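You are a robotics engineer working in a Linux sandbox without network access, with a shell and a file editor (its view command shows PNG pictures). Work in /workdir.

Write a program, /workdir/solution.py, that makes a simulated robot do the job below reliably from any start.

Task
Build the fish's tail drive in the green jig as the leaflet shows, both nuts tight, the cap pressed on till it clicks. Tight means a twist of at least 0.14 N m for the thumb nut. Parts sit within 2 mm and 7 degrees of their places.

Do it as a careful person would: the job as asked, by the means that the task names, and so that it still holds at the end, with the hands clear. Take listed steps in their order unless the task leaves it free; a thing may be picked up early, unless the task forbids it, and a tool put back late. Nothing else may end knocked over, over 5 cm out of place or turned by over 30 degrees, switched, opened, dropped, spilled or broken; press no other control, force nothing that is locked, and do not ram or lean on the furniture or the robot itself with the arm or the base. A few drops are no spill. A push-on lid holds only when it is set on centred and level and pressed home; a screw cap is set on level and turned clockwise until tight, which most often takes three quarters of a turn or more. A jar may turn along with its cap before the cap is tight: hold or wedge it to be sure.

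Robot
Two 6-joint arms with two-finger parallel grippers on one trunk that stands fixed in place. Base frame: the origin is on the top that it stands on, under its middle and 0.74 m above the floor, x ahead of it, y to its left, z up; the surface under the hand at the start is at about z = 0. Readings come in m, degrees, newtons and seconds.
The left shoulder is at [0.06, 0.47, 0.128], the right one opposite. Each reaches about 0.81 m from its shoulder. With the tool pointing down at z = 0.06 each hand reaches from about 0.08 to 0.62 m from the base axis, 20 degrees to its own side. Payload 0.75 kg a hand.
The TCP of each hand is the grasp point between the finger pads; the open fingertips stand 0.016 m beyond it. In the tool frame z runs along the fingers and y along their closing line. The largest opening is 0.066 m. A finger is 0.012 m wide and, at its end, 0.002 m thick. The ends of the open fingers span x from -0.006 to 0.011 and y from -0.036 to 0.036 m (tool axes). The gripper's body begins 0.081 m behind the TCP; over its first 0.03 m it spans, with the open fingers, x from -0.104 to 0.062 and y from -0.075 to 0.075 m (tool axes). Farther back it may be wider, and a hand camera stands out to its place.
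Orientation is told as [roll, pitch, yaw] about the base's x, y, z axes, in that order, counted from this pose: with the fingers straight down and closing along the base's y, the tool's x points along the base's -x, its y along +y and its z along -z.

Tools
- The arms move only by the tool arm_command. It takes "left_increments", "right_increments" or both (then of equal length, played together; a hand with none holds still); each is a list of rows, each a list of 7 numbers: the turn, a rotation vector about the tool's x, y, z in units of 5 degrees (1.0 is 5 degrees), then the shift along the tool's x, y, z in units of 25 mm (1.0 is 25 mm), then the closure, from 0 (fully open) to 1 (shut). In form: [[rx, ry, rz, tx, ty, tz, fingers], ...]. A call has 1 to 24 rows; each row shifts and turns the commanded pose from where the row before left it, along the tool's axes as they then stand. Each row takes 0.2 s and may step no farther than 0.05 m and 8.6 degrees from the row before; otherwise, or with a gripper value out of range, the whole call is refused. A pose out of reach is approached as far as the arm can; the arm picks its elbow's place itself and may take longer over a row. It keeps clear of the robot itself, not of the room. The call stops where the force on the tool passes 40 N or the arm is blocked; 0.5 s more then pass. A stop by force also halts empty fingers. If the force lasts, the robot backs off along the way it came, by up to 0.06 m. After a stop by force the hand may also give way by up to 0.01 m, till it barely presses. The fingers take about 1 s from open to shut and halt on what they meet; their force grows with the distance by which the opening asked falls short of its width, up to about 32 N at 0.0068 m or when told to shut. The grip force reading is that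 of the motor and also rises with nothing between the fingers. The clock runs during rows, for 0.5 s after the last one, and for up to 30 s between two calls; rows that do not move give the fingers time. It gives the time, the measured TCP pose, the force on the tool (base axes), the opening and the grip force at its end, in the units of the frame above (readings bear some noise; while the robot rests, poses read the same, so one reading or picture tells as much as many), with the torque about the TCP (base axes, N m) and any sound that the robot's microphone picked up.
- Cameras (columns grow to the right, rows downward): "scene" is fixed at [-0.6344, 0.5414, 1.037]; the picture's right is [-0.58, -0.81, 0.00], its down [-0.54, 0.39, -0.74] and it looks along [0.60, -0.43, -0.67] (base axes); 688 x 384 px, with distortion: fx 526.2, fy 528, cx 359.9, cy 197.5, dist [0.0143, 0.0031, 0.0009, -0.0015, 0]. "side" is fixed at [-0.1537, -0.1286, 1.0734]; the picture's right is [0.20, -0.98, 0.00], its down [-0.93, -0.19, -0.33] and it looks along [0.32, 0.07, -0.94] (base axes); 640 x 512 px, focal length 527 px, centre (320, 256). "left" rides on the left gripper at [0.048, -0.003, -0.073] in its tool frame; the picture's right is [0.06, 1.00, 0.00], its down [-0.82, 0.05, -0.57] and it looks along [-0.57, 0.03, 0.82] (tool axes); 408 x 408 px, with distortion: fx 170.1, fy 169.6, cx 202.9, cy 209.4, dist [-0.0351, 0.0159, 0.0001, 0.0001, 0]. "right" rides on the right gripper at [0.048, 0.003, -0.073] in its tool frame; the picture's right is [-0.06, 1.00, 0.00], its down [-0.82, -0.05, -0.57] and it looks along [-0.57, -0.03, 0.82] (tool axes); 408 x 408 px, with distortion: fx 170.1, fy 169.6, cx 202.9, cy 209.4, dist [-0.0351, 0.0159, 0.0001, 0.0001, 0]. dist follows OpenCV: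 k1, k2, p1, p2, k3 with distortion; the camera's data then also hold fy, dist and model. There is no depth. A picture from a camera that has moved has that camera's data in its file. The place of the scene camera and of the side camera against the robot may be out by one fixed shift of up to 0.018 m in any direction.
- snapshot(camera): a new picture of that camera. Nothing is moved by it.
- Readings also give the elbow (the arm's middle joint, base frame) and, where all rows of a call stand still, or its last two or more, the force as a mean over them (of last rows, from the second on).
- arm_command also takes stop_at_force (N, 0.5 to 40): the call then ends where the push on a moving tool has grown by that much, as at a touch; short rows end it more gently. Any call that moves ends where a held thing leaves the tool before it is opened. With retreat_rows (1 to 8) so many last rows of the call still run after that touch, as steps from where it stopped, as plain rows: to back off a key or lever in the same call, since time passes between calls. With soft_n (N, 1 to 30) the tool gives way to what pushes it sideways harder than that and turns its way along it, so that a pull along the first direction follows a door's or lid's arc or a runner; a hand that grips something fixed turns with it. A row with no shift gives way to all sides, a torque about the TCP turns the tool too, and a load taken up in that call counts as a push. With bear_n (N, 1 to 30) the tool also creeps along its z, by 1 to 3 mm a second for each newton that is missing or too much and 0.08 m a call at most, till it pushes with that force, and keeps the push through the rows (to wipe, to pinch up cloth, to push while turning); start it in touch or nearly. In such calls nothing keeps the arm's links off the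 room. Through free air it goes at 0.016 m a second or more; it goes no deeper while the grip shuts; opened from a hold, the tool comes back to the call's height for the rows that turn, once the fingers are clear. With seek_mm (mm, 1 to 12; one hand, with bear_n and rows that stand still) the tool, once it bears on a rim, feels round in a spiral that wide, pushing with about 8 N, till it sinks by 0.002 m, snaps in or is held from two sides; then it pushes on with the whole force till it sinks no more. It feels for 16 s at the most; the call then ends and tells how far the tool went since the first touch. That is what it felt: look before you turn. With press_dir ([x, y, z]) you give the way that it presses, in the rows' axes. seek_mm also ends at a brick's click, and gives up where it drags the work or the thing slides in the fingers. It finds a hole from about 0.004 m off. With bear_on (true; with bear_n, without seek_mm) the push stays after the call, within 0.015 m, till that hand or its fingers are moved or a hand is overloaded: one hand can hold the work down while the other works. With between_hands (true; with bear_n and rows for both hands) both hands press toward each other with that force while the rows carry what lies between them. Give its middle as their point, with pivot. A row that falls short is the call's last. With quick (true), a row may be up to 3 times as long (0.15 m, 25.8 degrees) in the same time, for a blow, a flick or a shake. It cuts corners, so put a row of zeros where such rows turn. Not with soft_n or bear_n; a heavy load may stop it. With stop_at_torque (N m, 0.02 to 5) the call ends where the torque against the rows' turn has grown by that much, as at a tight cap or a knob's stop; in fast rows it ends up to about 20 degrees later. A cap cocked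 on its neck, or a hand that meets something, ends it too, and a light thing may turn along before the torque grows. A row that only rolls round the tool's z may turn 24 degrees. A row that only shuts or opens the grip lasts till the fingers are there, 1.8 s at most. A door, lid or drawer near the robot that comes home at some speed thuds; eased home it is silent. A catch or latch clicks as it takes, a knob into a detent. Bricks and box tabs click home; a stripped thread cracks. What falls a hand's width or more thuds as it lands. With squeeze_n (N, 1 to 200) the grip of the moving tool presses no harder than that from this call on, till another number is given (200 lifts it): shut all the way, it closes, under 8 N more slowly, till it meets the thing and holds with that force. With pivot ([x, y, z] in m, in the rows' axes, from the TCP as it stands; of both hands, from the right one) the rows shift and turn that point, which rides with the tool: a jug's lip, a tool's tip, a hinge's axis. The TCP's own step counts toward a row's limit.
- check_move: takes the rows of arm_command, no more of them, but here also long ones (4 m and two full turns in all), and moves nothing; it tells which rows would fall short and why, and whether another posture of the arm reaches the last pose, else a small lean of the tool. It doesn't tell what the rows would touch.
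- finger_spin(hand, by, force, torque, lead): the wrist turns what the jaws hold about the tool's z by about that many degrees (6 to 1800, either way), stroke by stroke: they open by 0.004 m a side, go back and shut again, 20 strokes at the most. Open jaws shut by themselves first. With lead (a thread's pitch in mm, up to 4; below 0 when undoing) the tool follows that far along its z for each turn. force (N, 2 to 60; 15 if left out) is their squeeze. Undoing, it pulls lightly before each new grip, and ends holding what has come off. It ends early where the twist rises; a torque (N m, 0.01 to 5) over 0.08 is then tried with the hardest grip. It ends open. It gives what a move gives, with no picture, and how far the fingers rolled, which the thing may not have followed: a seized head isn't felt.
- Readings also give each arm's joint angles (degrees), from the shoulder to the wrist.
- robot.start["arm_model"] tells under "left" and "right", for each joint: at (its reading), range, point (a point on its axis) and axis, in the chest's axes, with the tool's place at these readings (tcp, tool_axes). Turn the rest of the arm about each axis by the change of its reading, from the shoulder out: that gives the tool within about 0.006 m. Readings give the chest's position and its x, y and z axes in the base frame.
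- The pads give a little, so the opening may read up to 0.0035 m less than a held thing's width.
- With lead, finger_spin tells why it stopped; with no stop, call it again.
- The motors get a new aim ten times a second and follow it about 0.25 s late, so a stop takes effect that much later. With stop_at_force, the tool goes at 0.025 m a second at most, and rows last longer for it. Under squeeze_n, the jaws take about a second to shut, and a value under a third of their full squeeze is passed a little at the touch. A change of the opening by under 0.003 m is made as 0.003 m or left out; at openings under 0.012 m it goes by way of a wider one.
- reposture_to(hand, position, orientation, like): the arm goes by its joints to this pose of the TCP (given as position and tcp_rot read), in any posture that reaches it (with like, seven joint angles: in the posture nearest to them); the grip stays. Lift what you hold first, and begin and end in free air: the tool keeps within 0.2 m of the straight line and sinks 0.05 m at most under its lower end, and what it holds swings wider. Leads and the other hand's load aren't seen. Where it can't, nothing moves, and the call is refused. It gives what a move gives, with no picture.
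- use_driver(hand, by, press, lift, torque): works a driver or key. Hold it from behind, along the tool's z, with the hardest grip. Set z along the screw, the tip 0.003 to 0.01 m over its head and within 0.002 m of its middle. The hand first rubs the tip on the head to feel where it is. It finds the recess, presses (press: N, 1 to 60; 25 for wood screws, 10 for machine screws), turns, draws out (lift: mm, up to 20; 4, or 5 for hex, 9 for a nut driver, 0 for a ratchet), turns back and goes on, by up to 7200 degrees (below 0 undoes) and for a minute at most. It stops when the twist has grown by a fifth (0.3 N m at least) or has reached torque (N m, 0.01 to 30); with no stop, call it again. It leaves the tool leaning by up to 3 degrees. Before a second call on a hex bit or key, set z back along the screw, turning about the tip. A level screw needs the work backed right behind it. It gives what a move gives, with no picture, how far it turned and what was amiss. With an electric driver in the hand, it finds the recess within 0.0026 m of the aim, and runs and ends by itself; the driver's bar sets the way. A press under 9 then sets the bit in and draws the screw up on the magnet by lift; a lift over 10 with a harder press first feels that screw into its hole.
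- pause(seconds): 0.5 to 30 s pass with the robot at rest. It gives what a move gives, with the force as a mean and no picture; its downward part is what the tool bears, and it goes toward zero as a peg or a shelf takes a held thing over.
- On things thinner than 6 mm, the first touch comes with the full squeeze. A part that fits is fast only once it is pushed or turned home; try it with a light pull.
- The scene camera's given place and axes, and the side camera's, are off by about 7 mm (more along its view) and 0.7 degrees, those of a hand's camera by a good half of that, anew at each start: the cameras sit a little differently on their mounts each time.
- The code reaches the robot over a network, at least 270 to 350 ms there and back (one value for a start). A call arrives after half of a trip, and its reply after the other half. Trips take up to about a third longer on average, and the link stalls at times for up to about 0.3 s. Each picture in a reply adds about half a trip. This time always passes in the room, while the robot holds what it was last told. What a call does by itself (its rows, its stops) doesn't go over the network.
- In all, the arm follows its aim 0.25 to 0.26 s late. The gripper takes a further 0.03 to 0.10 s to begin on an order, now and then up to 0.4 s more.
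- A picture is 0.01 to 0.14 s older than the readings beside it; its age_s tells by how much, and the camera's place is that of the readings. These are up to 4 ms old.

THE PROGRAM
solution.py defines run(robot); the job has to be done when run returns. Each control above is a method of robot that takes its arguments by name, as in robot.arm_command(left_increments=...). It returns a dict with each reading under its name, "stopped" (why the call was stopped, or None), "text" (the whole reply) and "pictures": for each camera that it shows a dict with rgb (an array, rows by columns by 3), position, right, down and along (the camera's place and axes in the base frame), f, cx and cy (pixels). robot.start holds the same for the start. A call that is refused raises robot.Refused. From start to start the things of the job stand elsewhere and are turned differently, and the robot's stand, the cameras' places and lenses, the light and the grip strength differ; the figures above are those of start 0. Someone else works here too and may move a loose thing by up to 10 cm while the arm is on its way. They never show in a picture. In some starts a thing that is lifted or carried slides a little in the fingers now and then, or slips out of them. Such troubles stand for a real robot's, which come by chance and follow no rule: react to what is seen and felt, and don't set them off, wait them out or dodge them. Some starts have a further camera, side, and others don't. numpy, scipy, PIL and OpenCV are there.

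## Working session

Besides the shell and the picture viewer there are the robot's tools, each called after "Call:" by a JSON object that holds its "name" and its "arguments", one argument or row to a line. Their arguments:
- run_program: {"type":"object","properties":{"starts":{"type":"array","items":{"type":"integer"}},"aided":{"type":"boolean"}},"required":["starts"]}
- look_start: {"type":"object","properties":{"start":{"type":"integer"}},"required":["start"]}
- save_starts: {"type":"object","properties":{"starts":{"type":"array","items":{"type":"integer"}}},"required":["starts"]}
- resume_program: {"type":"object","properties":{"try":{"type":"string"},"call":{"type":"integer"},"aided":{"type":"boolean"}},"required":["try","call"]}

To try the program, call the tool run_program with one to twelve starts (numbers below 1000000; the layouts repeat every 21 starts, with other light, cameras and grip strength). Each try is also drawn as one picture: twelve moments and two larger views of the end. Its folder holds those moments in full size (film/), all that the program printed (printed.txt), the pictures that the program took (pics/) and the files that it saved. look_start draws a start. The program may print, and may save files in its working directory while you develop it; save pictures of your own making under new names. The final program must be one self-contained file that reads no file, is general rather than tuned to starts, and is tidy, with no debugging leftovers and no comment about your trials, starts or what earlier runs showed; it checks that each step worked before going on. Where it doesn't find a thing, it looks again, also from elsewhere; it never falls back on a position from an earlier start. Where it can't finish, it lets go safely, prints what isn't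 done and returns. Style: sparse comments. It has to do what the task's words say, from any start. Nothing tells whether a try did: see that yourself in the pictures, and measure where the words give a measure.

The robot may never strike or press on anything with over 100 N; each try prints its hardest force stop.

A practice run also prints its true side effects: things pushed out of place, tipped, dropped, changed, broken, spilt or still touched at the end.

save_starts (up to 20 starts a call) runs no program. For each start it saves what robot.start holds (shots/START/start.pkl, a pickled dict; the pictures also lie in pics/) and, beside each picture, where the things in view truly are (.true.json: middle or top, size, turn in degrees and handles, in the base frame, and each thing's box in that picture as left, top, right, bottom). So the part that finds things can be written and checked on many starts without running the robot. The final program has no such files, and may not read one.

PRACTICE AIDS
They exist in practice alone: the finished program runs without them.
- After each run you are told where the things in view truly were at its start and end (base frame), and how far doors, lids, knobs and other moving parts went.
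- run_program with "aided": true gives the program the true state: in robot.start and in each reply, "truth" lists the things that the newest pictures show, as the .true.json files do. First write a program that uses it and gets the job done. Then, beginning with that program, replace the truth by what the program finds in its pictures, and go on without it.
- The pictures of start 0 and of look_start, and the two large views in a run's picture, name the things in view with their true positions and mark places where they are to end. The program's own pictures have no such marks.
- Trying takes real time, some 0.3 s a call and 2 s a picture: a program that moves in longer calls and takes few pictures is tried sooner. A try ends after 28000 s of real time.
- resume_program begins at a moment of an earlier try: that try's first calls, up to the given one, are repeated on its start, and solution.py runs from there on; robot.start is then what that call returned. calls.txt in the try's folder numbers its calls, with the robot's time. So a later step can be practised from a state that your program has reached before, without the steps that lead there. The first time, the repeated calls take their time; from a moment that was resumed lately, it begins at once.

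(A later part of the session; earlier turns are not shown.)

```bash
cd /workdir; cat src/g_arm.py src/h_sight.py
```

```text
# ---------------------------------------------------------------- arms

OPEN = 66 * MM
TIP = 15.8 * MM
# Spread of an arm's errors: joint offsets, joint sag for each N m, and the tool's pose on the wrist.
ARM_ERRORS = np.r_[np.array([1.5, 1.5, 1.5, 3, 3, 3, 0.001, 0.1, 0.2, 0.7, 0.7, 0.001]) * DEG,
                   np.array([0.5, 0.4, 1.0]) * MM, np.full(3, 0.2 * DEG)]


class Trouble(Exception):
    """A step did not work out."""


class Arm:
    """Tracks the pose an arm was told to hold, and the pose at which its tool truly is."""

    def __init__(self, rig, hand):
        self.rig, self.hand = rig, hand
        start = rig.robot.start
        self.chain = Chain(start['arm_model'][hand], start['chest position'])
        self.errors = np.zeros(18)
        self.take(start)
        self.mount, self.blur, self.table = inv(self.read) @ View(start['pictures'][hand]).given, 0.8, None
        self.closure, self.load = 1 - min(self.gap / OPEN, 1), None
        self.lose_aim()

    def take(self, reply):
        angles = Rotation.from_euler('xyz', reply[self.hand + '_tcp_rot'], degrees=True)
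        self.read = pose(angles.as_matrix() @ DOWN, reply[self.hand + '_position'])
        q = np.array(reply[self.hand + '_joint angles'])[JOINTS] * DEG
        exact = self.chain.refine(self.read, q)
        self.q = exact if exact is not None and np.abs(exact - q).max() < DEG else q
        self.gap = reply[self.hand + '_finger_gap']
        self.force = np.array(reply[self.hand + '_ft_force'])
        self.twist = reply[self.hand + '_moment'][2]

    def true(self, q, errors=None):
        errors = self.errors if errors is None else errors
        return self.chain.tool(q + errors[:6] + errors[6:12] * self.chain.torques(q)) @ twist(errors[12:])

    @property
    def tool(self):
        return self.true(self.q)

    def joints(self, goal, near=None):
        """The readings at which the tool truly has that pose, or None."""
        goal = goal @ inv(twist(self.errors[12:]))
        q = self.chain.solve(goal) if near is None else self.chain.refine(goal, near + self.errors[:6])
        if q is None:
            return None
        q = q - self.errors[:6] - self.errors[6:12] * self.chain.torques(q)
        return q if self.chain.allows(q) else None

    def lag(self, q, direction):
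        """How far each joint's aim leads its reading when it moves that way, or is best left at rest (0)."""
        load = self.chain.torques(q)[1]
        middle = np.array([0, -0.12 - 0.125 * load, -0.45, 0, 0, 0]) * DEG
        width = np.array([0.14, 0.15 + 0.08 * abs(load), 0.42, 0.18, 0.22, 0.25]) * DEG
        return middle + direction * width

    def lose_aim(self):
        measured = 'now the measured one' in (self.rig.reply.get('stopped') or '')
        self.aim_q = self.q + self.lag(self.q, 0) * (not measured)
        self.aim, self.synced = self.chain.tool(self.aim_q), False

    def sync(self):
        """Makes the aim known again; for free air only."""
        if not self.synced:
            self.aim_q = self.q + self.lag(self.q, 0)
            self.aim = self.chain.tool(self.aim_q)
            angles = Rotation.from_matrix(self.aim[:3, :3] @ DOWN).as_euler('xyz', degrees=True)
            self.rig.call('reposture_to', hand=self.hand, position=self.aim[:3, 3].tolist(),
                          orientation=angles.tolist(), like=np.insert(self.q / DEG, 2, 0).tolist())
            self.synced = True

    def rows(self, aims):
        rows, last = [], self.aim
        for q in aims:
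            T = self.chain.tool(q)
            step = untwist(inv(last) @ T)
            rows.append([*(step[3:] / (5 * DEG)).tolist(), *(step[:3] / 0.025).tolist(), float(self.closure)])
            last = T
        return rows

    def send(self, aims, **options):
        """One row for each set of joint aims."""
        for first in range(0, len(aims), 24):
            batch = aims[first:first + 24]
            reply = self.rig.call('arm_command', **{self.hand + '_increments': self.rows(batch)}, **options)
            fault = reply['stopped'] or next((key for key in reply if 'out of reach' in key), None)
            if fault:
                self.lose_aim()
                raise Trouble(f'the {self.hand} arm stopped: {fault}')
            self.aim_q, self.aim = batch[-1], self.chain.tool(batch[-1])

    def paced(self, aims, speed):
        """Rows along joint aims that start and end gently."""
        aims = np.array([self.aim_q, *aims])
        aims = np.concatenate([np.linspace(a, b, int(np.abs(b - a).max() / (4 * DEG)) + 2)[:-1]
                               for a, b in zip(aims, aims[1:])] + [aims[-1:]])
        tools = [self.chain.tool(q) for q in aims]
        steps = [untwist(inv(a) @ b) for a, b in zip(tools, tools[1:])]
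        times = np.cumsum([0] + [max(norm(s[:3]) / (0.2 * speed), norm(s[3:]) / (7.5 * DEG), 1e-9) for s in steps])
        count = int(np.ceil(times[-1])) + (2 if times[-1] > 1 else 0)
        paces = np.minimum(np.minimum(np.arange(count) + 1, count - np.arange(count)) * 0.36, 1)
        at = np.cumsum(paces) / paces.sum() * times[-1]
        return list(np.stack([np.interp(at, times, column) for column in aims.T], 1))

    def follow(self, path, speed=0.15, free=True):
        """Moves through joint readings, leading each joint by its play, and comes to rest."""
        aims, last = [], self.q
        for q in path:
            aims.append(q + self.lag(q, np.clip((q - last) / (0.1 * DEG), -1, 1)))
            last = q
        first = self.q + self.lag(self.q, np.clip((path[0] - self.q) / (0.3 * DEG), -1, 1))
        self.send([first] + self.paced([first] + aims, speed) + [aims[-1], last + self.lag(last, 0)])
        # The aim wanders a little with every call; in free air the readings tell where to.
        drift = self.read[:3, 3] - self.chain.tool(last)[:3, 3]
        if free and norm(drift) < 4 * MM:
            q = self.chain.refine(shift(*drift / 2) @ self.aim, self.aim_q)
            if q is not None:
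                self.aim_q, self.aim = q, self.chain.tool(q)

    def through(self, goals, speed=0.06, free=True):
        """Moves in straight lines through the poses."""
        here, q, path = self.tool, self.q, []
        for goal in goals:
            step = np.r_[goal[:3, 3] - here[:3, 3], turn_vector(goal[:3, :3] @ here[:3, :3].T)]
            count = int(max(norm(step[:3]) / 0.015, norm(step[3:]) / (5 * DEG))) + 1
            for part in np.arange(1, count + 1) / count:
                q = self.joints(pose(turn(step[3:] * part) @ here[:3, :3], here[:3, 3] + step[:3] * part), q)
                if q is None:
                    raise Trouble(f'out of the {self.hand} arm\'s reach')
                path.append(q)
            here = goal
        self.follow(path, speed, free)

    def straight(self, goal, speed=0.06, free=True):
        self.through([goal], speed, free)

    def dither(self, goals):
        """Goes to each of some nearby poses in turn."""
        aims, last = [], self.q
        for goal in goals:
            q = self.joints(goal, last)
            if q is None:
                raise Trouble(f'out of the {self.hand} arm\'s reach')
            aims += [q + self.lag(q, np.clip((q - last) / (0.1 * DEG), -1, 1))] * 2
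            last = q
        self.send(aims + [last + self.lag(last, 0)])

    @property
    def rolled(self):
        return self.chain.clockwise * self.aim_q[5]

    def roll(self, angle, step, **options):
        """Turns the wrist alone, clockwise; tells whether it got there."""
        count = int(np.ceil(abs(angle) / step))
        rows = [[0, 0, float(angle / count / (5 * DEG)), 0, 0, 0, self.closure]] * count
        if self.rig.call('arm_command', **{self.hand + '_increments': rows}, **options)['stopped']:
            self.lose_aim()
            return False
        self.aim_q = self.aim_q + [0, 0, 0, 0, 0, self.chain.clockwise * angle]
        self.aim = self.chain.tool(self.aim_q)
        return True

    def feel(self, **options):
        """Leaves it to the robot to press straight down."""
        way = (-self.read[2, :3]).tolist()
        self.rig.call('arm_command', **{self.hand + '_increments': [[0] * 6 + [self.closure]] * 3}, press_dir=way, **options)
        self.lose_aim()

    def reaches(self, goal):
        """Whether the robot will let the tool go straight there."""
        q = self.joints(goal, self.q)
        return q is not None and 'short' not in self.rig.ask('check_move', **{self.hand + '_increments': self.rows([q])})['text']

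    def miss(self, goal, point=(0, 0, TIP)):
        """The shift of a point of the tool, and the turn, that are still to go."""
        here = self.tool
        return np.r_[apply(goal, point) - apply(here, point), turn_vector(goal[:3, :3] @ here[:3, :3].T)]

    def set_gap(self, gap, **options):
        self.closure = float(np.clip(1 - gap / OPEN, 0, 1))
        self.send([self.aim_q] * 2, **options)


class Rig:
    """The robot's two arms."""

    def __init__(self, robot):
        self.robot, self.reply, self.heard = robot, robot.start, ''
        self.arms = [Arm(self, hand) for hand in ('left', 'right')]

    def ask(self, control, **arguments):
        try:
            return getattr(self.robot, control)(**arguments)
        except self.robot.Refused as refusal:
            raise Trouble(f'{control} was refused: {refusal}') from None

    def call(self, control, **arguments):
        self.reply = self.ask(control, **arguments)
        for arm in self.arms:
            arm.take(self.reply)
        self.heard += str(self.reply.get('heard') or '')
        return self.reply

    def other(self, arm):
        return self.arms[arm is self.arms[0]]


# ---------------------------------------------------------------- sight

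def doubt(across, height, tilt, yaw):
    return np.array([across * MM, across * MM, height * MM, tilt * DEG, tilt * DEG, yaw * DEG])


class Body:
    """Meshes that move as one. Its pose is in the base frame, in the body that it sits on, or in the hand."""

    def __init__(self, members, pose, sigma=None, held=False, on=None):
        self.members = members if isinstance(members, list) else [(members, np.eye(4))]
        self.pose, self.sigma, self.held, self.on = pose, sigma, held, on


def look(arm):
    view = View(arm.rig.ask('snapshot', camera=arm.hand)['pictures'][arm.hand])
    view.arm, view.q, view.gap = arm, arm.q, arm.gap
    return register(view)


def register(view):
    """Gives the view what is known by now of its arm and camera."""
    arm = view.arm
    view.tool = arm.true(view.q)
    view.pose, view.blur = view.tool @ arm.mount, arm.blur
    if arm.table is not getattr(view, 'table', None):
        view.table, view.maps = arm.table, {}
    quads = np.concatenate([apply(T, mesh.faces) for mesh, T in zip(FINGERS, finger_poses(arm.mount, view.gap))])
    index, _ = raster(view, quads, (0, 0, view.w, view.h), 1)
    view.free = cv2.erode((index == 0).astype(np.float32), np.ones((5, 5), np.uint8))
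    return view


def finger_poses(mount, gap):
    return [inv(mount) @ shift(y=side * gap / 2) for side in (1, -1)]


def calibrate_camera(arm, views):
    """Finds how the camera sits, and how sharp it is, from the fingers in its pictures."""
    sigma, nominal = doubt(3, 5, 0.35, 0.35), arm.mount

    def mount(x):
        return shift(*x[:3]) @ nominal @ pose(turn(x[3:]))

    def likeness(x):
        return np.mean([match.share(0) + match.share(1) for match in (shot.match(x) for shot in shots)])

    shots = [Shot(view, FINGERS, lambda x, gap=view.gap: finger_poses(mount(x), gap), (0, 1), (0, 130, view.w, 270))
             for view in views]
    x = max((fit([shot], sigma, None, (16, 11, 7, 4, 2))[0] for shot in shots), key=likeness)
    x = fit(shots, sigma, x, (2, 1))[0]
    scores = {}
    for blur in (0.5, 0.75, 1.0, 1.3, 1.7):
        for view in views:
            view.blur = blur
        scores[blur] = likeness(x)
    arm.mount, arm.blur = mount(x), max(scores, key=scores.get)
    return scores[arm.blur] / 2


class Sighting:
    """Fits bodies, and the tool's own small error, to a view. Only the first `framed` bodies set the window."""

    def __init__(self, view, bodies, framed=1, tool=doubt(0.7, 0.7, 0.2, 0.2), coarse=(), scales=(2, 1)):
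        self.view, self.bodies = view, bodies
        self.meshes = [mesh for body in bodies for mesh, _ in body.members] + FINGERS
        self.firsts = np.cumsum([0] + [len(body.members) for body in bodies])
        loose = [body for body in bodies if body.sigma is not None]
        self.slots = [7 + 7 * loose.index(body) if body in loose else None for body in bodies]
        # Each loose body also gets a shift along the line of sight, as one picture tells depth badly.
        spreads = [tool, [1.5 * MM]] + [s for body in loose for s in (body.sigma, [(3 if body.held else 1.2) * MM])]
        self.prior = block_diag(*(s if np.ndim(s) == 2 else np.diag(np.square(s)) for s in spreads))
        self.shot = Shot(view, self.meshes, self.poses, range(self.firsts[framed]))
        self.x, self.H = np.zeros(len(self.prior)), None
        if coarse:
            self.shot.view = painted(view, self.meshes[:self.firsts[framed]])
            self.refine(coarse)
            self.shot.view = view
        self.refine(scales)

    def refine(self, scales):
        self.x, self.H = fit([self.shot], self.prior, self.x, scales)

    def placed(self, k, x=None):
        x = self.x if x is None else x
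        body, slot = self.bodies[k], self.slots[k]
        T = body.pose @ twist(x[slot:slot + 6]) if slot else body.pose.copy()
        return self.placed(self.bodies.index(body.on), x) @ T if body.on else T

    def poses(self, x):
        mount = self.view.arm.mount
        eyes = inv(self.view.tool @ twist(x[:6]) @ mount), inv(mount)
        frames = [eyes[body.held] @ self.placed(k, x) for k, body in enumerate(self.bodies)]
        for T, slot in zip(frames, self.slots):
            if slot:
                T[:3, 3] *= 1 + x[slot + 6] / norm(T[:3, 3])
        return [T @ local for T, body in zip(frames, self.bodies) for _, local in body.members] \
            + finger_poses(mount, self.view.gap + x[6])

    def seen(self, k=0):
        """The body's pose as this arm would have it from here."""
        return self.view.tool @ inv(self.view.tool @ twist(self.x[:6])) @ self.placed(k)

    def share(self, k=0, member=0):
        return self.shot.last.share(self.firsts[k] + member) if self.shot.last else 0.0

    def spread(self, k=0):
        """Covariance of a body's pose."""
        cut = slice(self.slots[k], self.slots[k] + 6)
        return np.linalg.inv(self.H + np.linalg.inv(self.prior))[cut, cut]

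    def tool_weight(self):
        """Whitens the error of the tool's pose as the picture alone tells it."""
        H = self.H + block_diag(np.zeros((6, 6)), np.linalg.inv(self.prior[6:, 6:]))
        H = H[:6, :6] - H[:6, 6:] @ np.linalg.solve(H[6:, 6:], H[6:, :6])
        spread = np.linalg.inv(H / 4 + np.diag(doubt(50, 50, 10, 10) ** -2.0)) + np.diag(doubt(0.2, 0.2, 0.06, 0.06) ** 2)
        return np.linalg.inv(np.linalg.cholesky(spread))


def coarse_scales(view, body):
    mesh = body.members[0][0]
    where = (view.tool @ body.pose if body.held else body.pose)[:3, 3]
    size = norm(mesh.high - mesh.low) * view.f / norm(view.pose[:3, 3] - where)
    return sorted({int(np.clip(size / parts, 2, 12)) for parts in (18, 36)}, reverse=True)


class Calibration:
    """The arms' errors and the jig's pose, from all sightings of the jig."""

    def __init__(self, arms, jig):
        self.arms, self.first, self.jig = arms, jig, jig
        self.x, self.records = np.zeros(3 + 18 * len(arms)), {}
        self.sigma = np.r_[0.05, 0.05, 0.3, np.tile(ARM_ERRORS, len(arms))]
        self.spread = np.diag(self.sigma ** 2)

    def add(self, sighting, jig):
        """Takes a sighting in which the jig was held fixed at that pose."""
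        view = sighting.view
        self.records[view.arm.hand, view.q.tobytes()] = \
            view.arm, view.q, inv(jig) @ view.tool @ twist(sighting.x[:6]), sighting.tool_weight()

    def slots(self, arm):
        return np.r_[:3, 3 + 18 * self.arms.index(arm) + np.arange(18)]

    def in_jig(self, arm, q, x):
        return inv(self.first @ flat(x[0], x[1], 0, x[2])) @ arm.true(q, x[3:])

    def solve(self, rounds=3):
        for _ in range(rounds):
            H, g = np.diag(self.sigma ** -2.0), -self.x / self.sigma ** 2
            for arm, q, T, weight in self.records.values():
                slots = self.slots(arm)
                r, J = jacobian(lambda x: weight @ untwist(inv(T) @ self.in_jig(arm, q, x)), self.x[slots])
                trust = 1 / (1 + r @ r / 12)
                H[np.ix_(slots, slots)] += trust * J.T @ J
                g[slots] -= trust * J.T @ r
            self.spread = np.linalg.inv(H)
            self.x = self.x + self.spread @ g
        self.jig = self.first @ flat(self.x[0], self.x[1], 0, self.x[2])
        for arm in self.arms:
            arm.errors = self.x[self.slots(arm)[3:]]

    def tool_doubt(self, arm, q):
        """How far the tool may be from where it is reckoned, against the jig."""
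        slots = self.slots(arm)
        T = self.in_jig(arm, q, self.x[slots])
        J = jacobian(lambda x: untwist(inv(T) @ self.in_jig(arm, q, x)), self.x[slots])[1]
        return np.hypot(np.sqrt(np.diag(J @ self.spread[np.ix_(slots, slots)] @ J.T)), doubt(0.4, 0.4, 0.15, 0.15))


def blobs(view, paint, height):
    """Outlines on a level at that height of the patches of one paint."""
    mask = (paint_map(view, paint) * view.free > 0.5).astype(np.uint8)
    count, labels = cv2.connectedComponents(cv2.morphologyEx(mask, cv2.MORPH_CLOSE, np.ones((3, 3), np.uint8)))
    v, u = np.nonzero(labels)
    rays = np.c_[(u - view.cx) / view.f, (v - view.cy) / view.f, np.ones(len(u))] @ view.pose[:3, :3].T
    fall = -rays[:, 2] / np.linalg.norm(rays, axis=1)
    depth = (view.pose[2, 3] - height) / np.maximum(-rays[:, 2], 1e-3)
    spots, areas = view.pose[:2, 3] + rays[:, :2] * depth[:, None], (depth / view.f) ** 2 / np.maximum(-rays[:, 2], 1e-3)
    order = np.argsort(labels[v, u], kind='stable')
    for k in np.split(order, np.flatnonzero(np.diff(labels[v, u][order])) + 1):
        if len(k) >= 4 and fall[k].mean() > 0.5:
            yield spots[k], areas[k].sum()


def visible(view, body):
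    """The part of a body that lies in the picture and is not hidden by the fingers."""
    local = apply(inv(view.pose) @ body.pose, body.members[0][0].cloud)
    u, v = view.project(local).round().clip(-1, 9999).astype(int).T
    inside = (local[:, 2] > 0.02) & (u >= 0) & (v >= 0) & (u < view.w) & (v < view.h)
    return view.free[v[inside], u[inside]].sum() / len(local)
```

```bash
cd /workdir; cat src/i_space.py src/j_survey.py src/k_find.py
```

```text
# ---------------------------------------------------------------- free space

FLOOR = 0.068
# Rails, hand camera, rear bracket and wrist, as corners in the tool frame.
HAND = [(-32, -77, -112, 32, 77, -79), (25, -15, -100, 63, 15, -62), (-106, -28, -170, -20, 28, -92),
        (-35, -35, -230, 35, 35, -110)]
FINGER = [(-4.5, 0, 8, 10, 5, 16), (-8, 0, -2, 12, 9.5, 8), (-13, 0, -16, 15, 16, -2), (-21, 0, -38, 19, 26, -16),
          (-26, 4, -84, 28, 26, -38)]


def box_distance(points, low, high):
    outside = np.maximum(np.maximum(low[:, None] - points, points - high[:, None]), 0)
    return np.sqrt((outside ** 2).sum(2).min()) if len(points) else 1.0


def line_distance(points, a, b):
    along = np.clip((points - a) @ (b - a) / ((b - a) @ (b - a)), 0, 1)
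    return np.sqrt(((points - a - along[:, None] * (b - a)) ** 2).sum(1).min())


class Space:
    """Clearance of one arm, with its jaws at some gap and what they hold, from a cloud of obstacles."""

    def __init__(self, arm, clouds, gap, load=None):
        self.arm, self.load = arm, load
        other = arm.rig.other(arm)
        T, _, joints = other.chain.links(other.q)
        limbs = [np.linspace(a, b, 12) for a, b in zip(joints[1:], [*joints[2:], T[:3, 3]])]
        self.limbs = np.concatenate(limbs)
        self.points = np.concatenate(clouds)
        off_base = np.linalg.norm(self.points[:, :2] - arm.chain.base[:2], axis=1) > 0.08
        self.tall = self.points[(self.points[:, 2] > 0.08) & off_base]
        fingers = np.array(FINGER) * MM + np.array([0, 1, 0, 0, 1, 0]) * gap / 2
        boxes = np.concatenate([np.array(HAND) * MM, fingers, fingers[:, [0, 4, 2, 3, 1, 5]] * [1, -1, 1, 1, -1, 1]])
        self.low, self.high = boxes[:, :3], boxes[:, 3:]

    def alone(self):
        """The same with empty jaws, once the other arm is out of the way."""
        self.limbs, self.load = self.limbs[:1], None
        return self

    def clearance(self, q):
        T, _, joints = self.arm.chain.links(q + self.arm.errors[:6])
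        local = apply(inv(T), self.points)
        near = local[(np.abs(local[:, :2]) < 0.16).all(1) & (local[:, 2] < 0.06)]
        gaps = [box_distance(near, self.low, self.high),
                box_distance(apply(inv(T), self.limbs), self.low, self.high) - 0.11,
                line_distance(self.tall, joints[1], joints[2]) - 0.055,
                line_distance(self.tall, joints[2], joints[4]) - 0.035]
        if self.load:
            mesh, grip = self.load
            gaps.append(box_distance(apply(inv(grip), local), mesh.low[None], mesh.high[None]))
        return min(gaps)

    def lowest(self, T):
        ends = [apply(T, [[0, 0.04, TIP], [0, -0.04, TIP]])]
        if self.load:
            ends.append(apply(T @ self.load[1], self.load[0].points))
        return np.concatenate(ends)[:, 2].min()

    def passable(self, q0, q1, margin, floor):
        count = int(np.abs((q1 - q0) * [0.5, 0.5, 0.4, 0.2, 0.2, 0.12]).sum() / 0.015) + 1
        parts = (np.arange(count) + 1) / count
        return all(self.clearance(q) > margin and self.lowest(self.arm.true(q)) > floor
                   for q in (q0 + (q1 - q0) * part for part in parts[np.argsort(parts * 7.3 % 1)]))

    def route(self, q0, q1, margin=0.02):
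        """Joint readings that lead from q0 to q1 round the obstacles, or None."""
        margin = min(margin, 0.85 * self.clearance(q0), 0.85 * self.clearance(q1))
        floor = min(FLOOR, *(self.lowest(self.arm.true(q)) for q in (q0, q1))) - 0.006
        if self.passable(q0, q1, margin, floor):
            return [q1]
        weight = np.array([0.5, 0.4, 0.3, 0.2, 0.2, 0.06])
        random = np.random.default_rng(0)
        trees = [([q0], [-1]), ([q1], [-1])]
        for attempt in range(700):
            q = self.waypoint(q0, q1, random, min(1.0, 0.25 + attempt / 150))
            if q is None or self.clearance(q) < margin:
                continue
            joined = []
            for nodes, parents in trees:
                order = np.argsort([norm((q - node) * weight) for node in nodes])
                parent = next((k for k in order[:3] if self.passable(nodes[k], q, margin, floor)), None)
                if parent is not None:
                    nodes.append(q)
                    parents.append(parent)
                    joined.append(len(nodes) - 1)
            if len(joined) == 2:
                halves = []
                for (nodes, parents), k in zip(trees, joined):
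                    halves.append([])
                    while k >= 0:
                        halves[-1].append(nodes[k])
                        k = parents[k]
                return self.shortened(halves[0][::-1] + halves[1][1:], margin, floor)
        return None

    def waypoint(self, q0, q1, random, stray):
        part = random.choice([0.0, 1.0, random.random(), random.random()])
        q = q0 + (q1 - q0) * part
        q[5] += random.normal() * stray
        T = self.arm.true(q)
        place = T[:3, 3] + np.r_[random.normal(size=2) * 0.1 * stray, random.random() * 0.25 * stray ** 0.5]
        q = self.arm.joints(pointing_down(place, heading(T)), q)
        return q if q is not None and place[2] < 0.32 and q[2] > 0.2 and q[4] > 0.3 else None

    def shortened(self, path, margin, floor):
        kept = [0]
        while kept[-1] < len(path) - 1:
            kept.append(next(k for k in range(len(path) - 1, kept[-1], -1)
                             if k == kept[-1] + 1 or self.passable(path[kept[-1]], path[k], margin, floor)))
        return [path[k] for k in kept[1:]]

    def above(self, T):
        """That pose, lifted to the height for travel."""
        options = [shift(z=max(FLOOR - self.lowest(T), 0) + rise) @ T for rise in np.arange(0, 0.1, 0.01)]
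        readings = [self.arm.joints(option) for option in options]
        gaps = np.array([-1 if q is None else min(self.clearance(q), 0.022) for q in readings])
        return options[np.argmax(gaps > gaps.max() - 0.002)]

    def rise(self):
        arm = self.arm
        over = self.above(arm.tool)
        if over[2, 3] > arm.tool[2, 3] + 0.008:
            arm.straight(over)
        arm.sync()

    def go(self, goal, speed=0.15):
        """Up, across and down to a pose."""
        arm = self.arm
        over = self.above(goal)
        q1 = arm.joints(over)
        if q1 is None:
            raise Trouble(f'out of the {arm.hand} arm\'s reach')
        self.rise()
        path = self.route(arm.q, q1)
        if path is None:
            raise Trouble(f'no way for the {arm.hand} arm')
        for q in path:
            arm.follow([q], speed)
        if over[2, 3] > goal[2, 3] + MM:
            arm.straight(goal)


# ---------------------------------------------------------------- survey

# Places and headings, for the left arm, from which its half of the table is looked at.
STATIONS = [(0.22, 0.39, -90), (0.31, 0.30, -20), (0.22, 0.24, -90), (0.09, 0.22, -175), (0.20, 0.10, -110),
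            (0.28, 0.12, 20)]
HIGH = 0.24


def kind(name):
    return name.split()[0]


class Table:
    """Knows where things are, and moves the arms among them."""

    def __init__(self, robot):
        self.rig = Rig(robot)
        self.arms = self.rig.arms
        self.things = {'post': np.eye(4), **{f'foot {arm.hand}': shift(*arm.chain.base[:2]) for arm in self.arms}}
        self.views, self.calibration = [], None

    def side(self, arm):
        return np.sign(arm.chain.base[1])

    def space(self, arm, gap=None, without=()):
        clouds = [apply(T, MESH[kind(name)].cloud) for name, T in self.things.items()
                  if name not in without and not (arm.load and arm.load[0] == name)]
        load = arm.load and (MESH[kind(arm.load[0])], arm.load[1])
        return Space(arm, clouds, arm.gap if gap is None else gap, load)

    def park(self, arm):
        home = pointing_down(arm.chain.base + [0.2, 0, 0.13], 0)
        if norm(arm.tool[:3, 3] - home[:3, 3]) > 0.03:
            self.space(arm).go(home, 0.2)

    def use(self, arm):
        self.park(self.rig.other(arm))
        return arm

    def tour(self, arm, stations):
        views = []
        for x, y, yaw in stations:
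            goal = pointing_down((x, self.side(arm) * y, HIGH), self.side(arm) * yaw * DEG)
            self.space(arm).go(goal, 0.2)
            views.append(look(arm))
        self.views += views
        return views

    def find_jig(self, view):
        mesh, best = MESH['jig'], None
        for spots, area in blobs(view, 'green', 0.01):
            if 0.005 < area < 0.025 and norm(spots.mean(0)) < 0.36:
                long = np.linalg.eigh(np.cov(spots.T))[1][:, 1]
                guess = flat(*spots.mean(0), 0, np.arctan2(long[1], long[0]))
                sighting = self.sight_jig(view, search(view, mesh, guess, 0.03, 60 * DEG)[0][1], doubt(15, 15, 3, 3))
                if sighting and (not best or sighting.share() > best.share()):
                    best = sighting
        return best

    def sight_jig(self, view, T, sigma):
        body = Body(MESH['jig'], T)
        if visible(view, body) < 0.45:
            return None
        sighting = Sighting(view, [body], tool=sigma, coarse=coarse_scales(view, body), scales=(3, 2, 1))
        return sighting if sighting.share() > 0.5 else None

    def calibrate_by(self, view):
        """Adds a view of the empty jig to the calibration."""
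        known = self.calibration
        sigma = known and known.tool_doubt(view.arm, view.q)
        if known and norm(sigma[3:]) < 1.5 * DEG:
            sighting = self.sight_jig(register(view), known.jig, 3 * sigma)
        else:
            sighting = self.find_jig(register(view))
        if sighting:
            jig = sighting.bodies[0].pose
            self.calibration = known = known or Calibration(self.arms, jig)
            known.add(sighting, jig @ flat(0, 0, 0, np.pi * (abs(wrap(yaw_of(jig) - yaw_of(known.jig))) > np.pi / 2)))
            known.solve()
            self.things['jig'] = known.jig
        return sighting

    def survey(self):
        for arm in self.arms:
            arm.sync()
            out = arm.tool[:2, 3] - arm.chain.base[:2]
            place = arm.chain.base[:2] + out * min(1, 0.45 / norm(out))
            self.space(arm).go(pointing_down((*place, HIGH), heading(arm.tool)))
        for arm in self.arms[::-1]:
            views = self.tour(self.use(arm), STATIONS)
            calibrate_camera(arm, views[:4])
            arm.table = table_tone([register(view) for view in views])
            for view in views[::-1]:
                self.calibrate_by(view)

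    def circle_jig(self, arm):
        """Close looks at the jig with the wrist turned many ways."""
        jig = self.things['jig'][:3, 3]
        toward = np.arctan2(*(jig - arm.chain.base)[1::-1])
        for angle, z in ((-140, 0.15), (-70, 0.11), (0, 0.14), (70, 0.11), (140, 0.15)):
            yaw = toward + angle * DEG
            goal = pointing_down(jig + spin(yaw) @ [0.01, 0, z], yaw)
            q, space = arm.joints(goal), self.space(arm)
            if q is not None and space.clearance(q) > 0.025:
                space.go(goal)
                self.views.append(look(arm))
                self.calibrate_by(self.views[-1])


# ---------------------------------------------------------------- finding things

CELL = 0.008
GRID = np.stack(np.meshgrid(np.arange(-0.45, 0.75, CELL), np.arange(-0.7, 0.7, CELL)), -1)
# Paint, height and area (mm) of its patch, the turn that leaves the part alike, and the least score; big ones first.
SIGNS = dict(chassis=('grey', 6, 8000, 360, 0.47), bridge=('grey', 16, 4000, 360, 0.42),
             arm=('white', 7, 1600, 180, 0.55), middle=('blue', 5, 800, 0, 0.42), crown=('white', 5, 620, 0, 0.58),
             sector=('red', 8, 520, 360, 0.45), motor=('red', 9, 90, 360, 0.28), cap=('blue', 8, 210, 0, 0.5),
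             nut=('brass', 10, 400, 0, 0.24))
SUPPORTS = dict(bridge='rest', fin='stand')
LOOSE = ['fin', 'chassis', 'bridge', 'arm', 'middle', 'crown', 'sector', 'motor', 'cap', 'nut 1', 'nut 2']


def printed_paper(view):
    light = tones(view.rgb)[..., 2]
    ink = smooth(np.abs(light - smooth(light, 2)) * view.free, 6)
    return paint_map(view, 'white') * np.minimum(ink / 0.025, 1)


def level_share(views, image_of, z):
    """For each cell of a level, the mean of what the views show there."""
    points = np.dstack([GRID, np.full(GRID.shape[:2], z)])
    found, seen = 0, 0.25
    for view in views:
        local = apply(inv(view.pose), points)
        lookup = np.where(local[..., 2:] > 0.03, view.project(local), -9).clip(-9, 9999).astype(np.float32)
        weight = np.minimum(1, 0.4 / np.linalg.norm(local, axis=2)) ** 3
        found += weight * cv2.remap(smooth(image_of(view), 1.5) * view.free, lookup, None, cv2.INTER_LINEAR)
        seen += weight * cv2.remap(view.free, lookup, None, cv2.INTER_LINEAR)
    return found / seen


def best_stand(layers):
    """Score and pose at which points, given as (map, points) for some levels, gather the most."""
    best = (-9.0, None)
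    for yaw in np.arange(0, np.pi, 3 * DEG):
        total = 0
        for image, points in layers:
            cells = np.round(points @ spin(yaw)[:2, :2].T / CELL).astype(int)
            n = np.abs(cells).max()
            kernel = np.zeros((2 * n + 1, 2 * n + 1), np.float32)
            np.add.at(kernel, (cells[:, 1] + n, cells[:, 0] + n), 1 / len(points))
            total = total + cv2.filter2D(image.astype(np.float32), -1, kernel, borderType=cv2.BORDER_CONSTANT)
        _, score, _, (u, v) = cv2.minMaxLoc(total)
        best = max(best, (score, flat(*GRID[v, u], 0, yaw)), key=lambda t: t[0])
    return best


def find_leaflet(views):
    def rows(y):
        return np.array([(x, k * y) for x in np.linspace(-0.2, 0.2, 21) for k in (-1, 1)])

    def bare(view):
        return paint_map(view, 'table')

    layers = [((level_share(views, printed_paper, z) - 2 * level_share(views, bare, z)) / 5, rows(0.096 - 0.362 * z))
              for z in (0.01, 0.05, 0.1, 0.16, 0.22)]
    return best_stand(layers + [(level_share(views, bare, 0), rows(0.106))])


def find_fin(views):
    layers = [(level_share(views, lambda view: paint_map(view, 'orange'), z + 0.012) / 6,
               np.c_[np.linspace(-1, 1, 15) * (0.027 + 0.42 * z), np.zeros(15)]) for z in np.arange(0.04, 0.15, 0.02)]
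    score, T = best_stand(layers)
    return score, shift(z=0.012) @ T


def masked(view, bodies):
    """The view without the places where these bodies, each a (mesh, pose), show."""
    quads = np.concatenate([apply(inv(view.pose) @ T, mesh.faces) for mesh, T in bodies])
    clear = (raster(view, quads, (0, 0, view.w, view.h), 1)[0] == 0).astype(np.float32)
    view = copy.copy(view)
    view.free = view.free * cv2.erode(clear, np.ones((3, 3), np.uint8))
    return view


def candidates(views, name):
    """Places on the table where that part seems to lie, as (score, pose), the likeliest first."""
    paint, height, usual, sweep, least = SIGNS[name]
    mesh, seeds = MESH[name], []
    size = norm(mesh.high[:2] - mesh.low[:2])
    for view in views:
        for spots, area in blobs(view, paint, height * MM):
            spot = spots.mean(0)
            if 0.25 < area / (usual * MM * MM) < 3.5 and -0.2 < spot[0] < 0.65 and abs(spot[1]) < 0.7:
                seeds.append((norm(np.r_[spot, 0] - view.pose[:3, 3]), spot, view))
    found = []
    for _, spot, view in sorted(seeds, key=lambda seed: seed[0]):
        if all(norm(T[:2, 3] - spot) > 0.012 + size / 4 or score < least for score, T in found):
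            guess = flat(*spot, 0.012 * (name in SUPPORTS), 0)
            score, T = search(view, mesh, guess, 0.008 + size / 3, sweep * DEG)[0]
            if score > 0.9 * least:
                found.append(confirm(views, name, T))
    return sorted((place for place in found if place[0] > least), key=lambda t: -t[0])


def confirm(views, name, T):
    """Mean score and pose of a part in the views that show that place best."""
    mesh, sweep = MESH[name], min(SIGNS[name][3], 24) * DEG
    weights = [max(visible(view, Body(mesh, T)) - 0.4, 0) * (0.3 / norm(view.pose[:3, 3] - T[:3, 3])) ** 3
               for view in views]
    votes = [(weights[k], *search(views[k], mesh, T, 0.012, sweep)[0])
             for k in np.argsort(weights)[::-1][:4] if weights[k] > 0.05]
    if not votes:
        return 0.0, T
    score = sum(weight * score for weight, score, _ in votes) / (sum(vote[0] for vote in votes) + 0.05)
    return score, max(votes, key=lambda vote: vote[0] * vote[1] ** 3)[2]


class Finder(Table):
    """Finds the leaflet and the parts."""

    def cleared(self, views, name):
        """The views without the other things that are known."""
        bodies = [(MESH[kind(other)], T) for other, T in self.things.items() if other not in (name, SUPPORTS.get(name))]
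        return [masked(register(view), bodies) for view in views]

    def find(self, name, views):
        views = self.cleared(views, name)
        if name == 'leaflet':
            found = [place for place in [find_leaflet(views)] if place[0] > 0.6]
        elif name == 'fin':
            found = [place for place in [find_fin(views)] if place[0] > 0.25]
        else:
            found = candidates(views, kind(name))
        twins = [T for other, T in self.things.items() if other != name and kind(other) == kind(name)]
        for _, T in found:
            if all(norm(T[:2, 3] - twin[:2, 3]) > 0.018 for twin in twins):
                self.note(name, T)
                return True
        return False

    def note(self, name, T):
        self.things[name] = T
        if name in SUPPORTS and T[2, 3] > 0.006:
            self.things[SUPPORTS[name]] = flat(*T[:2, 3], 0, yaw_of(T))

    def take_stock(self):
        self.survey()
        for name in ('leaflet', 'fin'):
            self.find(name, self.views)
        for arm in self.arms:
            self.circle_jig(self.use(arm))
        for name in LOOSE:
            self.find(name, self.views)
```

```bash
cd /workdir; cat src/l_plan.py src/m_pick.py
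```

```text
# ---------------------------------------------------------------- grasps

PAD = 3.4 * MM


class Part:
    """How a part is held and where it goes, in mm and degrees.

    seat: x, y, z, turn in the chassis; tips: x, z of the fingertips in the part; entry: height over the seat at which
    it begins to slide on; over: how far something else reaches past that; ends: half its length, if it has to enter
    at both ends; alike: the turn that leaves it the same; jaws: how far they may be turned from across the chassis.
    """

    def __init__(self, seat, tips, width, entry, over=0, ends=0, alike=360, flats=True, jaws=90, teeth=0, pad=PAD):
        self.seat = flat(*np.array(seat[:3]) * MM, seat[3] * DEG)
        self.tips = np.array([tips[0], 0, tips[1]]) * MM
        self.width, self.entry, self.over, self.ends = np.array([width, entry, over, ends]) * MM
        self.alike, self.flats, self.jaws, self.teeth, self.pad = alike * DEG, flats, jaws * DEG, teeth, pad

    def hold(self, yaw, lean):
        """The tool's pose in the part."""
        tips = self.tips + 5 * MM * abs(np.sin(lean)) * UP
        return pose(spin(yaw) @ DOWN @ turn([0, lean, 0]), tips) @ shift(-self.pad, 0, -TIP)


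PARTS = {
    'chassis': Part((0, 0, 0, 0), (0, 2), 52, 5.5, ends=75),
    'crown': Part((-12.5, 0, 4, 0), (0, 5.8), 10.5, 12.2, alike=15, flats=False, jaws=35, teeth=28),
    'motor': Part((-40.9, 0, 4, 0), (-4.9, 3), 20, 7.7, ends=15),
    'middle': Part((7.5, 0, 11.7, 0), (0, 5.8), 10.5, 12, alike=15, flats=False, jaws=35, teeth=32),
    'sector': Part((34.5, 0, 19.3, 0), (0, 7), 12.6, 9.4, flats=False),
    'bridge': Part((0, 0, 28.9, 0), (0, 0), 24, 18, over=6, ends=71),
    'nut 1': Part((-71.1, 0, 40.8, 0), (0, 5), 21, 6.1, alike=15, flats=False, pad=0),
    'nut 2': Part((71.1, 0, 40.8, 0), (0, 5), 21, 6.1, alike=15, flats=False, pad=0),
    'arm': Part((34.5, 0, 37, 90), (0, 1.5), 16, 6.7, over=9, alike=180),
    'cap': Part((34.5, 0, 47, 0), (0, 4), 14, 6, alike=15, flats=False),
    'fin': Part((34.5, 0, 45.5, 90), (0, 88), 3, 14, ends=37, alike=180),
}
SWINGING = ('sector', 'arm', 'cap', 'fin')


def strain(space, T):
    """How awkward that pose is for the arm; infinite where it will not do."""
    chain = space.arm.chain
    wrist = chain.wrist(T)
    slack, out = chain.span - norm(wrist), norm(wrist[:2])
    q = space.arm.joints(T) if slack > 0.012 and out > 0.155 else None
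    higher = None if q is None else space.arm.joints(shift(z=0.05) @ T, q)
    if higher is None or abs(q[5]) > 160 * DEG or chain.span - norm(wrist + 0.07 * UP) < 0.009:
        return np.inf
    clearance = min(space.clearance(q), space.clearance(higher), space.clearance((q + higher) / 2))
    if clearance < 0.003:
        return np.inf
    return (3 * max(1 - clearance / 0.02, 0) ** 2 + 3 * max(1 - slack / 0.07, 0) ** 2 + max(1 - (out - 0.155) / 0.04, 0)
            + 0.05 * q[5] ** 2 + 0.5 * out)


class Planner(Finder):
    """Chooses the arm and the grasp for each part."""

    def __init__(self, robot):
        super().__init__(robot)
        self.built, self.swing, self.spoilt = {}, 0.0, []
        self.origin, self.lost, self.slid_stand = None, None, False

    def nest(self, jig):
        """The chassis's place in the jig, with its motor end on the left of someone who reads the leaflet."""
        ahead = self.things['leaflet'][:3, 3] - jig[:3, 3] if 'leaflet' in self.things else np.array([1.0, 0, 0])
        return jig @ flat(0, 0, 0.01, np.pi * (jig[:3, 0] @ np.cross(UP, ahead) > 0))

    def place(self, name):
        """A part's seat in the chassis."""
        return PARTS[name].seat @ flat(0, 0, 0, self.swing * (name in SWINGING))

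    def seat(self, name):
        return (self.things['chassis'] if self.built else self.nest(self.things['jig'])) @ self.place(name)

    def work_space(self, arm, name):
        return self.space(arm, PARTS[name].width + 0.012, ['jig', name, *self.built]).alone()

    def seating(self, space, name, hold):
        """Strain and turn of the easiest way to set a part, held so, on its seat."""
        part, seat, options = PARTS[name], self.seat(name), [(np.inf, 0.0)]
        for yaw in np.arange(0, 359 * DEG, part.alike):
            T = seat @ flat(0, 0, 0, yaw) @ hold
            if abs(wrap(heading(T) - yaw_of(seat), np.pi)) <= part.jaws + 1e-6:
                options.append((strain(space, T), yaw))
        return min(options)

    def opening(self, name):
        return min(max(PARTS[name].width + 0.02, 0.03), OPEN)

    def grasps(self, arm, name, lean):
        part, T = PARTS[name], self.things[name]
        here = self.space(arm, self.opening(name), [name, SUPPORTS.get(name)]).alone()
        there, seating = self.work_space(arm, name), None
        for yaw in np.arange(0, 359, 180 if part.flats else 15) * DEG:
            hold = part.hold(yaw, lean)
            tried = sum(cost for other, bad, cost in self.spoilt
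                        if other is arm and norm(untwist(inv(bad) @ T @ hold) * [9, 9, 9, 1, 1, 1]) < 0.11)
            cost = strain(here, T @ hold) + tried + (lean / (20 * DEG)) ** 2
            if cost < np.inf:
                if seating is None or part.alike > 90 * DEG:
                    seating = self.seating(there, name, hold)[0]
                yield cost + seating, arm, yaw, lean

    def plan(self, name):
        """Cost, arm, turn and lean of the best grasp."""
        options = [(np.inf, None, 0.0, 0.0)]
        for lean in np.array([0, 8, 16, 24, 32]) * DEG:
            if min(option[0] for option in options) > 0.5 + (lean / (20 * DEG)) ** 2:
                options += [grasp for arm in self.arms for way in {lean, -lean} for grasp in self.grasps(arm, name, way)]
        return min(options, key=lambda option: option[0])


# ---------------------------------------------------------------- picking

def level(T):
    return flat(*T[:3, 3], yaw_of(T))


def carried(frame, sigma):
    """Covariance, in a body's frame, of twists that have this spread in another frame."""
    R, p = frame[:3, :3], frame[:3, 3]
    M = np.block([[R, np.cross(p, R.T).T], [np.zeros((3, 3)), R]])
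    return M @ np.diag(np.square(sigma)) @ M.T


def in_hand(name, grip, slide):
    """A held part, free to slide along the pads by about so many mm and to swing between them."""
    part, swing = PARTS[name], 0.5 if name == 'fin' else 2.0
    sigma = np.r_[np.array([0.7 * slide, 0.2, slide]) * MM, np.array([0.4, swing * slide, 0.4]) * DEG]
    spread = carried(inv(grip) @ shift(part.pad, 0, TIP - 0.004), sigma)
    spread[5, 5] += (0 if part.flats else 3 * DEG) ** 2
    return Body(MESH[kind(name)], grip, spread, True)


def phased(sighting, name):
    """Tries the first body with its teeth turned by parts of their pitch."""
    if PARTS[name].teeth:
        step = np.eye(len(sighting.x))[sighting.slots[0] + 5] * 2 * np.pi / PARTS[name].teeth / 5
        window = sighting.shot.frame(sighting.x)
        if window:
            sighting.x = max((sighting.x + k * step for k in range(-2, 3)),
                             key=lambda x: sighting.shot.match(x, 1, window).gain())
            sighting.refine((1,))
    return sighting


def likeliest(sightings):
    """Of several fits to one view, the one that explains the most."""
    windows = np.array([window for window in (s.shot.frame(s.x) for s in sightings) if window])
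    if not len(windows):
        return sightings[0]
    low, high = windows[:, :2].min(0), (windows[:, :2] + windows[:, 2:]).max(0)
    return max(sightings, key=lambda sighting: sighting.shot.match(sighting.x, 1, (*low, *(high - low))).gain())


class Picker(Planner):
    """Picks parts up and puts them down."""

    def sight_loose(self, arm, name, reach):
        """Looks at a part that lies near its noted place, and notes it anew."""
        view, mesh, T = look(arm), MESH[kind(name)], self.things[name]
        supported = name in SUPPORTS and T[2, 3] > 0.006
        guesses = [T := shift(z=0.012 * supported - T[2, 3]) @ T]
        if reach and name != 'fin':
            sweep = 36 * DEG * (PARTS[name].alike > 90 * DEG)
            score, T = search(self.cleared([view], name)[0], mesh, T, reach, sweep)[0]
            if score < 0.8 * SIGNS[kind(name)][4]:
                return None
            guesses = [T, T @ flat(0, 0, 0, np.pi)] if name in ('chassis', 'bridge') else [T]
        sightings = []
        for T in guesses:
            bodies = [Body(mesh, T, doubt(8 if name == 'fin' else 3, 0.7, 0.3, 8))]
            if supported:
                bodies.append(Body(MESH[SUPPORTS[name]], flat(*T[:2, 3], 0, yaw_of(T)), doubt(6, 0.7, 0.3, 6)))
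            sightings.append(phased(Sighting(view, bodies, len(bodies), doubt(0.1, 0.1, 0.2, 0.1),
                                             coarse_scales(view, bodies[0]) if reach else ()), name))
        best = likeliest(sightings)
        if best.share() < 0.2:
            return None
        self.note(name, level(best.seen()))
        return best

    def hunt(self, arm, name):
        """Looks for a part from above its last place, then all over the table."""
        last = self.things.pop(name, None)
        self.things.pop(SUPPORTS.get(name), None)
        if last is not None:
            views = []
            for yaw in (0, 120, -120):
                goal = self.lookout(arm, last[:2, 3], yaw * DEG, HIGH if name == 'fin' else 0.17)
                if goal is not None:
                    self.space(self.use(arm)).go(goal)
                    views.append(look(arm))
                if len(views) > 1 + (name == 'fin') and self.find(name, views):
                    return
        views = [view for arm in self.arms for view in self.tour(self.use(arm), STATIONS)]
        if not self.find(name, views):
            raise Trouble(f'the {name} is nowhere to be seen')

    def lookout(self, arm, spot, angle, height):
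        """A clear pose from which the hand looks down on a spot, turned by about that angle from facing outward."""
        out, space = spot - arm.chain.base[:2], self.space(arm).alone()
        for z in np.arange(height, HIGH + MM, 0.035):
            for back in (0, 0.04, 0.08):
                place = arm.chain.base[:2] + out * np.clip(norm(out) - back, 0.2, 0.47) / norm(out)
                goal = pointing_down((*place, z), np.arctan2(out[1], out[0]) + angle)
                q = arm.joints(goal)
                if q is not None and space.clearance(q) > 0.025:
                    return goal
        return None

    def approach(self, name):
        """Brings a hand over the part; gives the arm and its pose for the grasp."""
        part, arm = PARTS[name], self.arms[0]
        over = shift(z=MESH[kind(name)].high[2] - part.tips[2] + 0.014)
        for _ in range(8):
            if name not in self.things:
                self.hunt(arm, name)
            before = self.things[name]
            cost, arm, yaw, lean = self.plan(name)
            if arm is None:
                raise Trouble(f'no hand can take the {name} where it lies')
            goal = before @ part.hold(yaw, lean)
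            self.spoilt.append([arm, goal, 1.0])
            self.use(arm).sync()
            arm.set_gap(self.opening(name))
            self.space(arm).go(over @ goal)
            if not self.sight_loose(arm, name, 0.014):
                self.hunt(arm, name)
                continue
            T = self.things[name]
            turned = wrap(yaw_of(T) - yaw_of(before))
            goal = T @ part.hold(yaw - turned * (not part.flats), lean)
            if part.alike < 90 * DEG or abs(turned) < 20 * DEG:
                if arm.reaches(goal):
                    return arm, goal
                self.spoilt[-1][2] = np.inf
        raise Trouble(f'the {name} does not show clearly')

    def grasp(self, name):
        part = PARTS[name]
        arm, goal = self.approach(name)
        hold = inv(self.things[name]) @ goal
        arm.straight(shift(z=arm.tool[2, 3] - goal[2, 3]) @ goal)
        for _ in range(4):
            arm.through([shift(z=0.008) @ goal, goal])
            before = self.things[name]
            if not self.sight_loose(arm, name, 0):
                raise Trouble(f'the {name} is not between the fingers')
            if not part.flats:
                hold = flat(0, 0, 0, yaw_of(before) - yaw_of(self.things[name])) @ hold
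            goal = self.things[name] @ hold
            miss = arm.miss(goal)
            if norm(miss[:3]) < 1.6 * MM and abs(miss[5]) < 2 * DEG:
                break
        grip = inv(arm.tool) @ self.things[name]
        grip = pose(inv(hold)[:3, :3], grip[:3, 3])
        grip[1, 3] -= apply(grip, part.tips)[1]
        self.origin = self.things[name]
        if not self.shut(arm, name, grip):
            raise Trouble(f'the fingers did not close on the {name}')
        return arm

    def shut(self, arm, name, grip):
        """Closes the fingers on a part; tells whether they hold it."""
        gap = arm.gap
        arm.set_gap(0)
        arm.send([arm.aim_q] * 3)
        arm.load = name, grip
        if not self.holds(arm):
            arm.load = None
            arm.set_gap(gap)
        return bool(arm.load)

    def holds(self, arm):
        width = PARTS[arm.load[0]].width
        return max(width - 4.5 * MM, 1.2 * MM) < arm.gap < width + 1.5 * MM

    def pick(self, name):
        arm = self.grasp(name)
        arm.straight(shift(z=0.025) @ arm.tool, 0.04)
        self.keep_hold(arm)
        sighting = phased(Sighting(look(arm), [in_hand(*arm.load, 0.8)], scales=(3, 2, 1)), name)
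        slid = self.slid(sighting)
        arm.load = name, sighting.placed(0) if slid is None else slid
        return arm

    def keep_hold(self, arm):
        if not self.holds(arm):
            raise Trouble(f'the {arm.load[0]} has slipped')

    def slid(self, sighting):
        """The held part's pose if it has clearly slid or swung out of the one that was fitted, or else None."""
        view, name, grip = sighting.view, sighting.view.arm.load[0], sighting.placed(0)
        backdrop = [Body(body.members, sighting.seen(k)) for k, body in enumerate(sighting.bodies) if k]
        pivot, tool = shift(PARTS[name].pad, 0, TIP - 0.004), doubt(0.1, 0.1, 0.05, 0.05)
        kept, trials = Sighting(view, [in_hand(name, grip, 0.3)] + backdrop, 1, tool, scales=(1,)), []
        for x, z, pitch in ((0, 0, 0), (0, 0, 12), (0, 0, -12), (0, 0, 24), (0, 0, -24), (4, 0, 0), (-4, 0, 0), (0, 4, 0)):
            guess = pivot @ pose(turn([0, pitch * DEG, 0]), (x * MM, 0, z * MM)) @ inv(pivot) @ grip
            trials.append(Sighting(view, [in_hand(name, guess, 3.0)] + backdrop, 1, tool, scales=(3, 2)))
        best = likeliest(trials)
        best.refine((1,))
        phased(best, name)
        change = untwist(inv(pivot) @ best.placed(0) @ inv(grip) @ pivot)
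        far = norm(change[:3]) > 1.5 * MM or abs(change[4]) > 3 * DEG
        return best.placed(0) if far and 1 - best.share() < 0.8 * (1 - kept.share()) else None

    def release(self, arm):
        name, grip = arm.load
        self.things[name] = arm.tool @ grip
        arm.load = None
        arm.set_gap(min(max(arm.gap + 0.012, 0.026 * (name == 'fin')), OPEN))
        arm.straight(shift(z=0.055 if name == 'fin' else 0.03) @ arm.tool, 0.05, False)
        arm.sync()

    def put_back(self, arm):
        """Sets the held part down where it was taken from."""
        name, grip = arm.load
        space = self.space(arm, without=[SUPPORTS.get(name)])
        goal = min((self.origin @ flat(0, 0, 0, yaw) @ inv(grip) for yaw in np.arange(0, 359 * DEG, PARTS[name].alike)),
                   key=lambda T: strain(space, shift(z=0.01) @ T))
        space.go(shift(z=0.025) @ goal)
        arm.straight(goal, 0.02, False)
        self.release(arm)
        self.things[name] = self.origin

    def make_room(self, spot):
        """Slides the fin on its stand a few centimetres away from a spot."""
        if 'stand' not in self.things or 'fin' in self.built or self.slid_stand:
            return
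        own, others = (np.concatenate([apply(T, MESH[kind(name)].cloud) for name, T in self.things.items()
                                       if (name in ('fin', 'stand')) == wanted]) for wanted in (True, False))
        tree, sail = KDTree(others), own[own[:, 2] > 0.13, :2]
        least = min(tree.query(own)[0].min(), 0.009) - MM
        steps = [spin(angle) @ [length, 0, 0] for angle in np.arange(0, 360, 15) * DEG for length in (0.02, 0.03, 0.041)]
        steps = [step for step in steps if all(tree.query(own + step * k / 4)[0].min() > least for k in range(1, 5))]
        step = max(steps + [np.zeros(3)], key=lambda step: np.linalg.norm(sail + step[:2] - spot[:2], axis=1).min())
        if norm(step):
            arm = self.grasp('fin')
            self.slid_stand = True
            arm.straight(shift(*step) @ arm.tool, 0.03, False)
            self.release(arm)
            self.note('fin', level(shift(*step) @ self.origin))
            self.sight_loose(arm, 'fin', 0.014)
```

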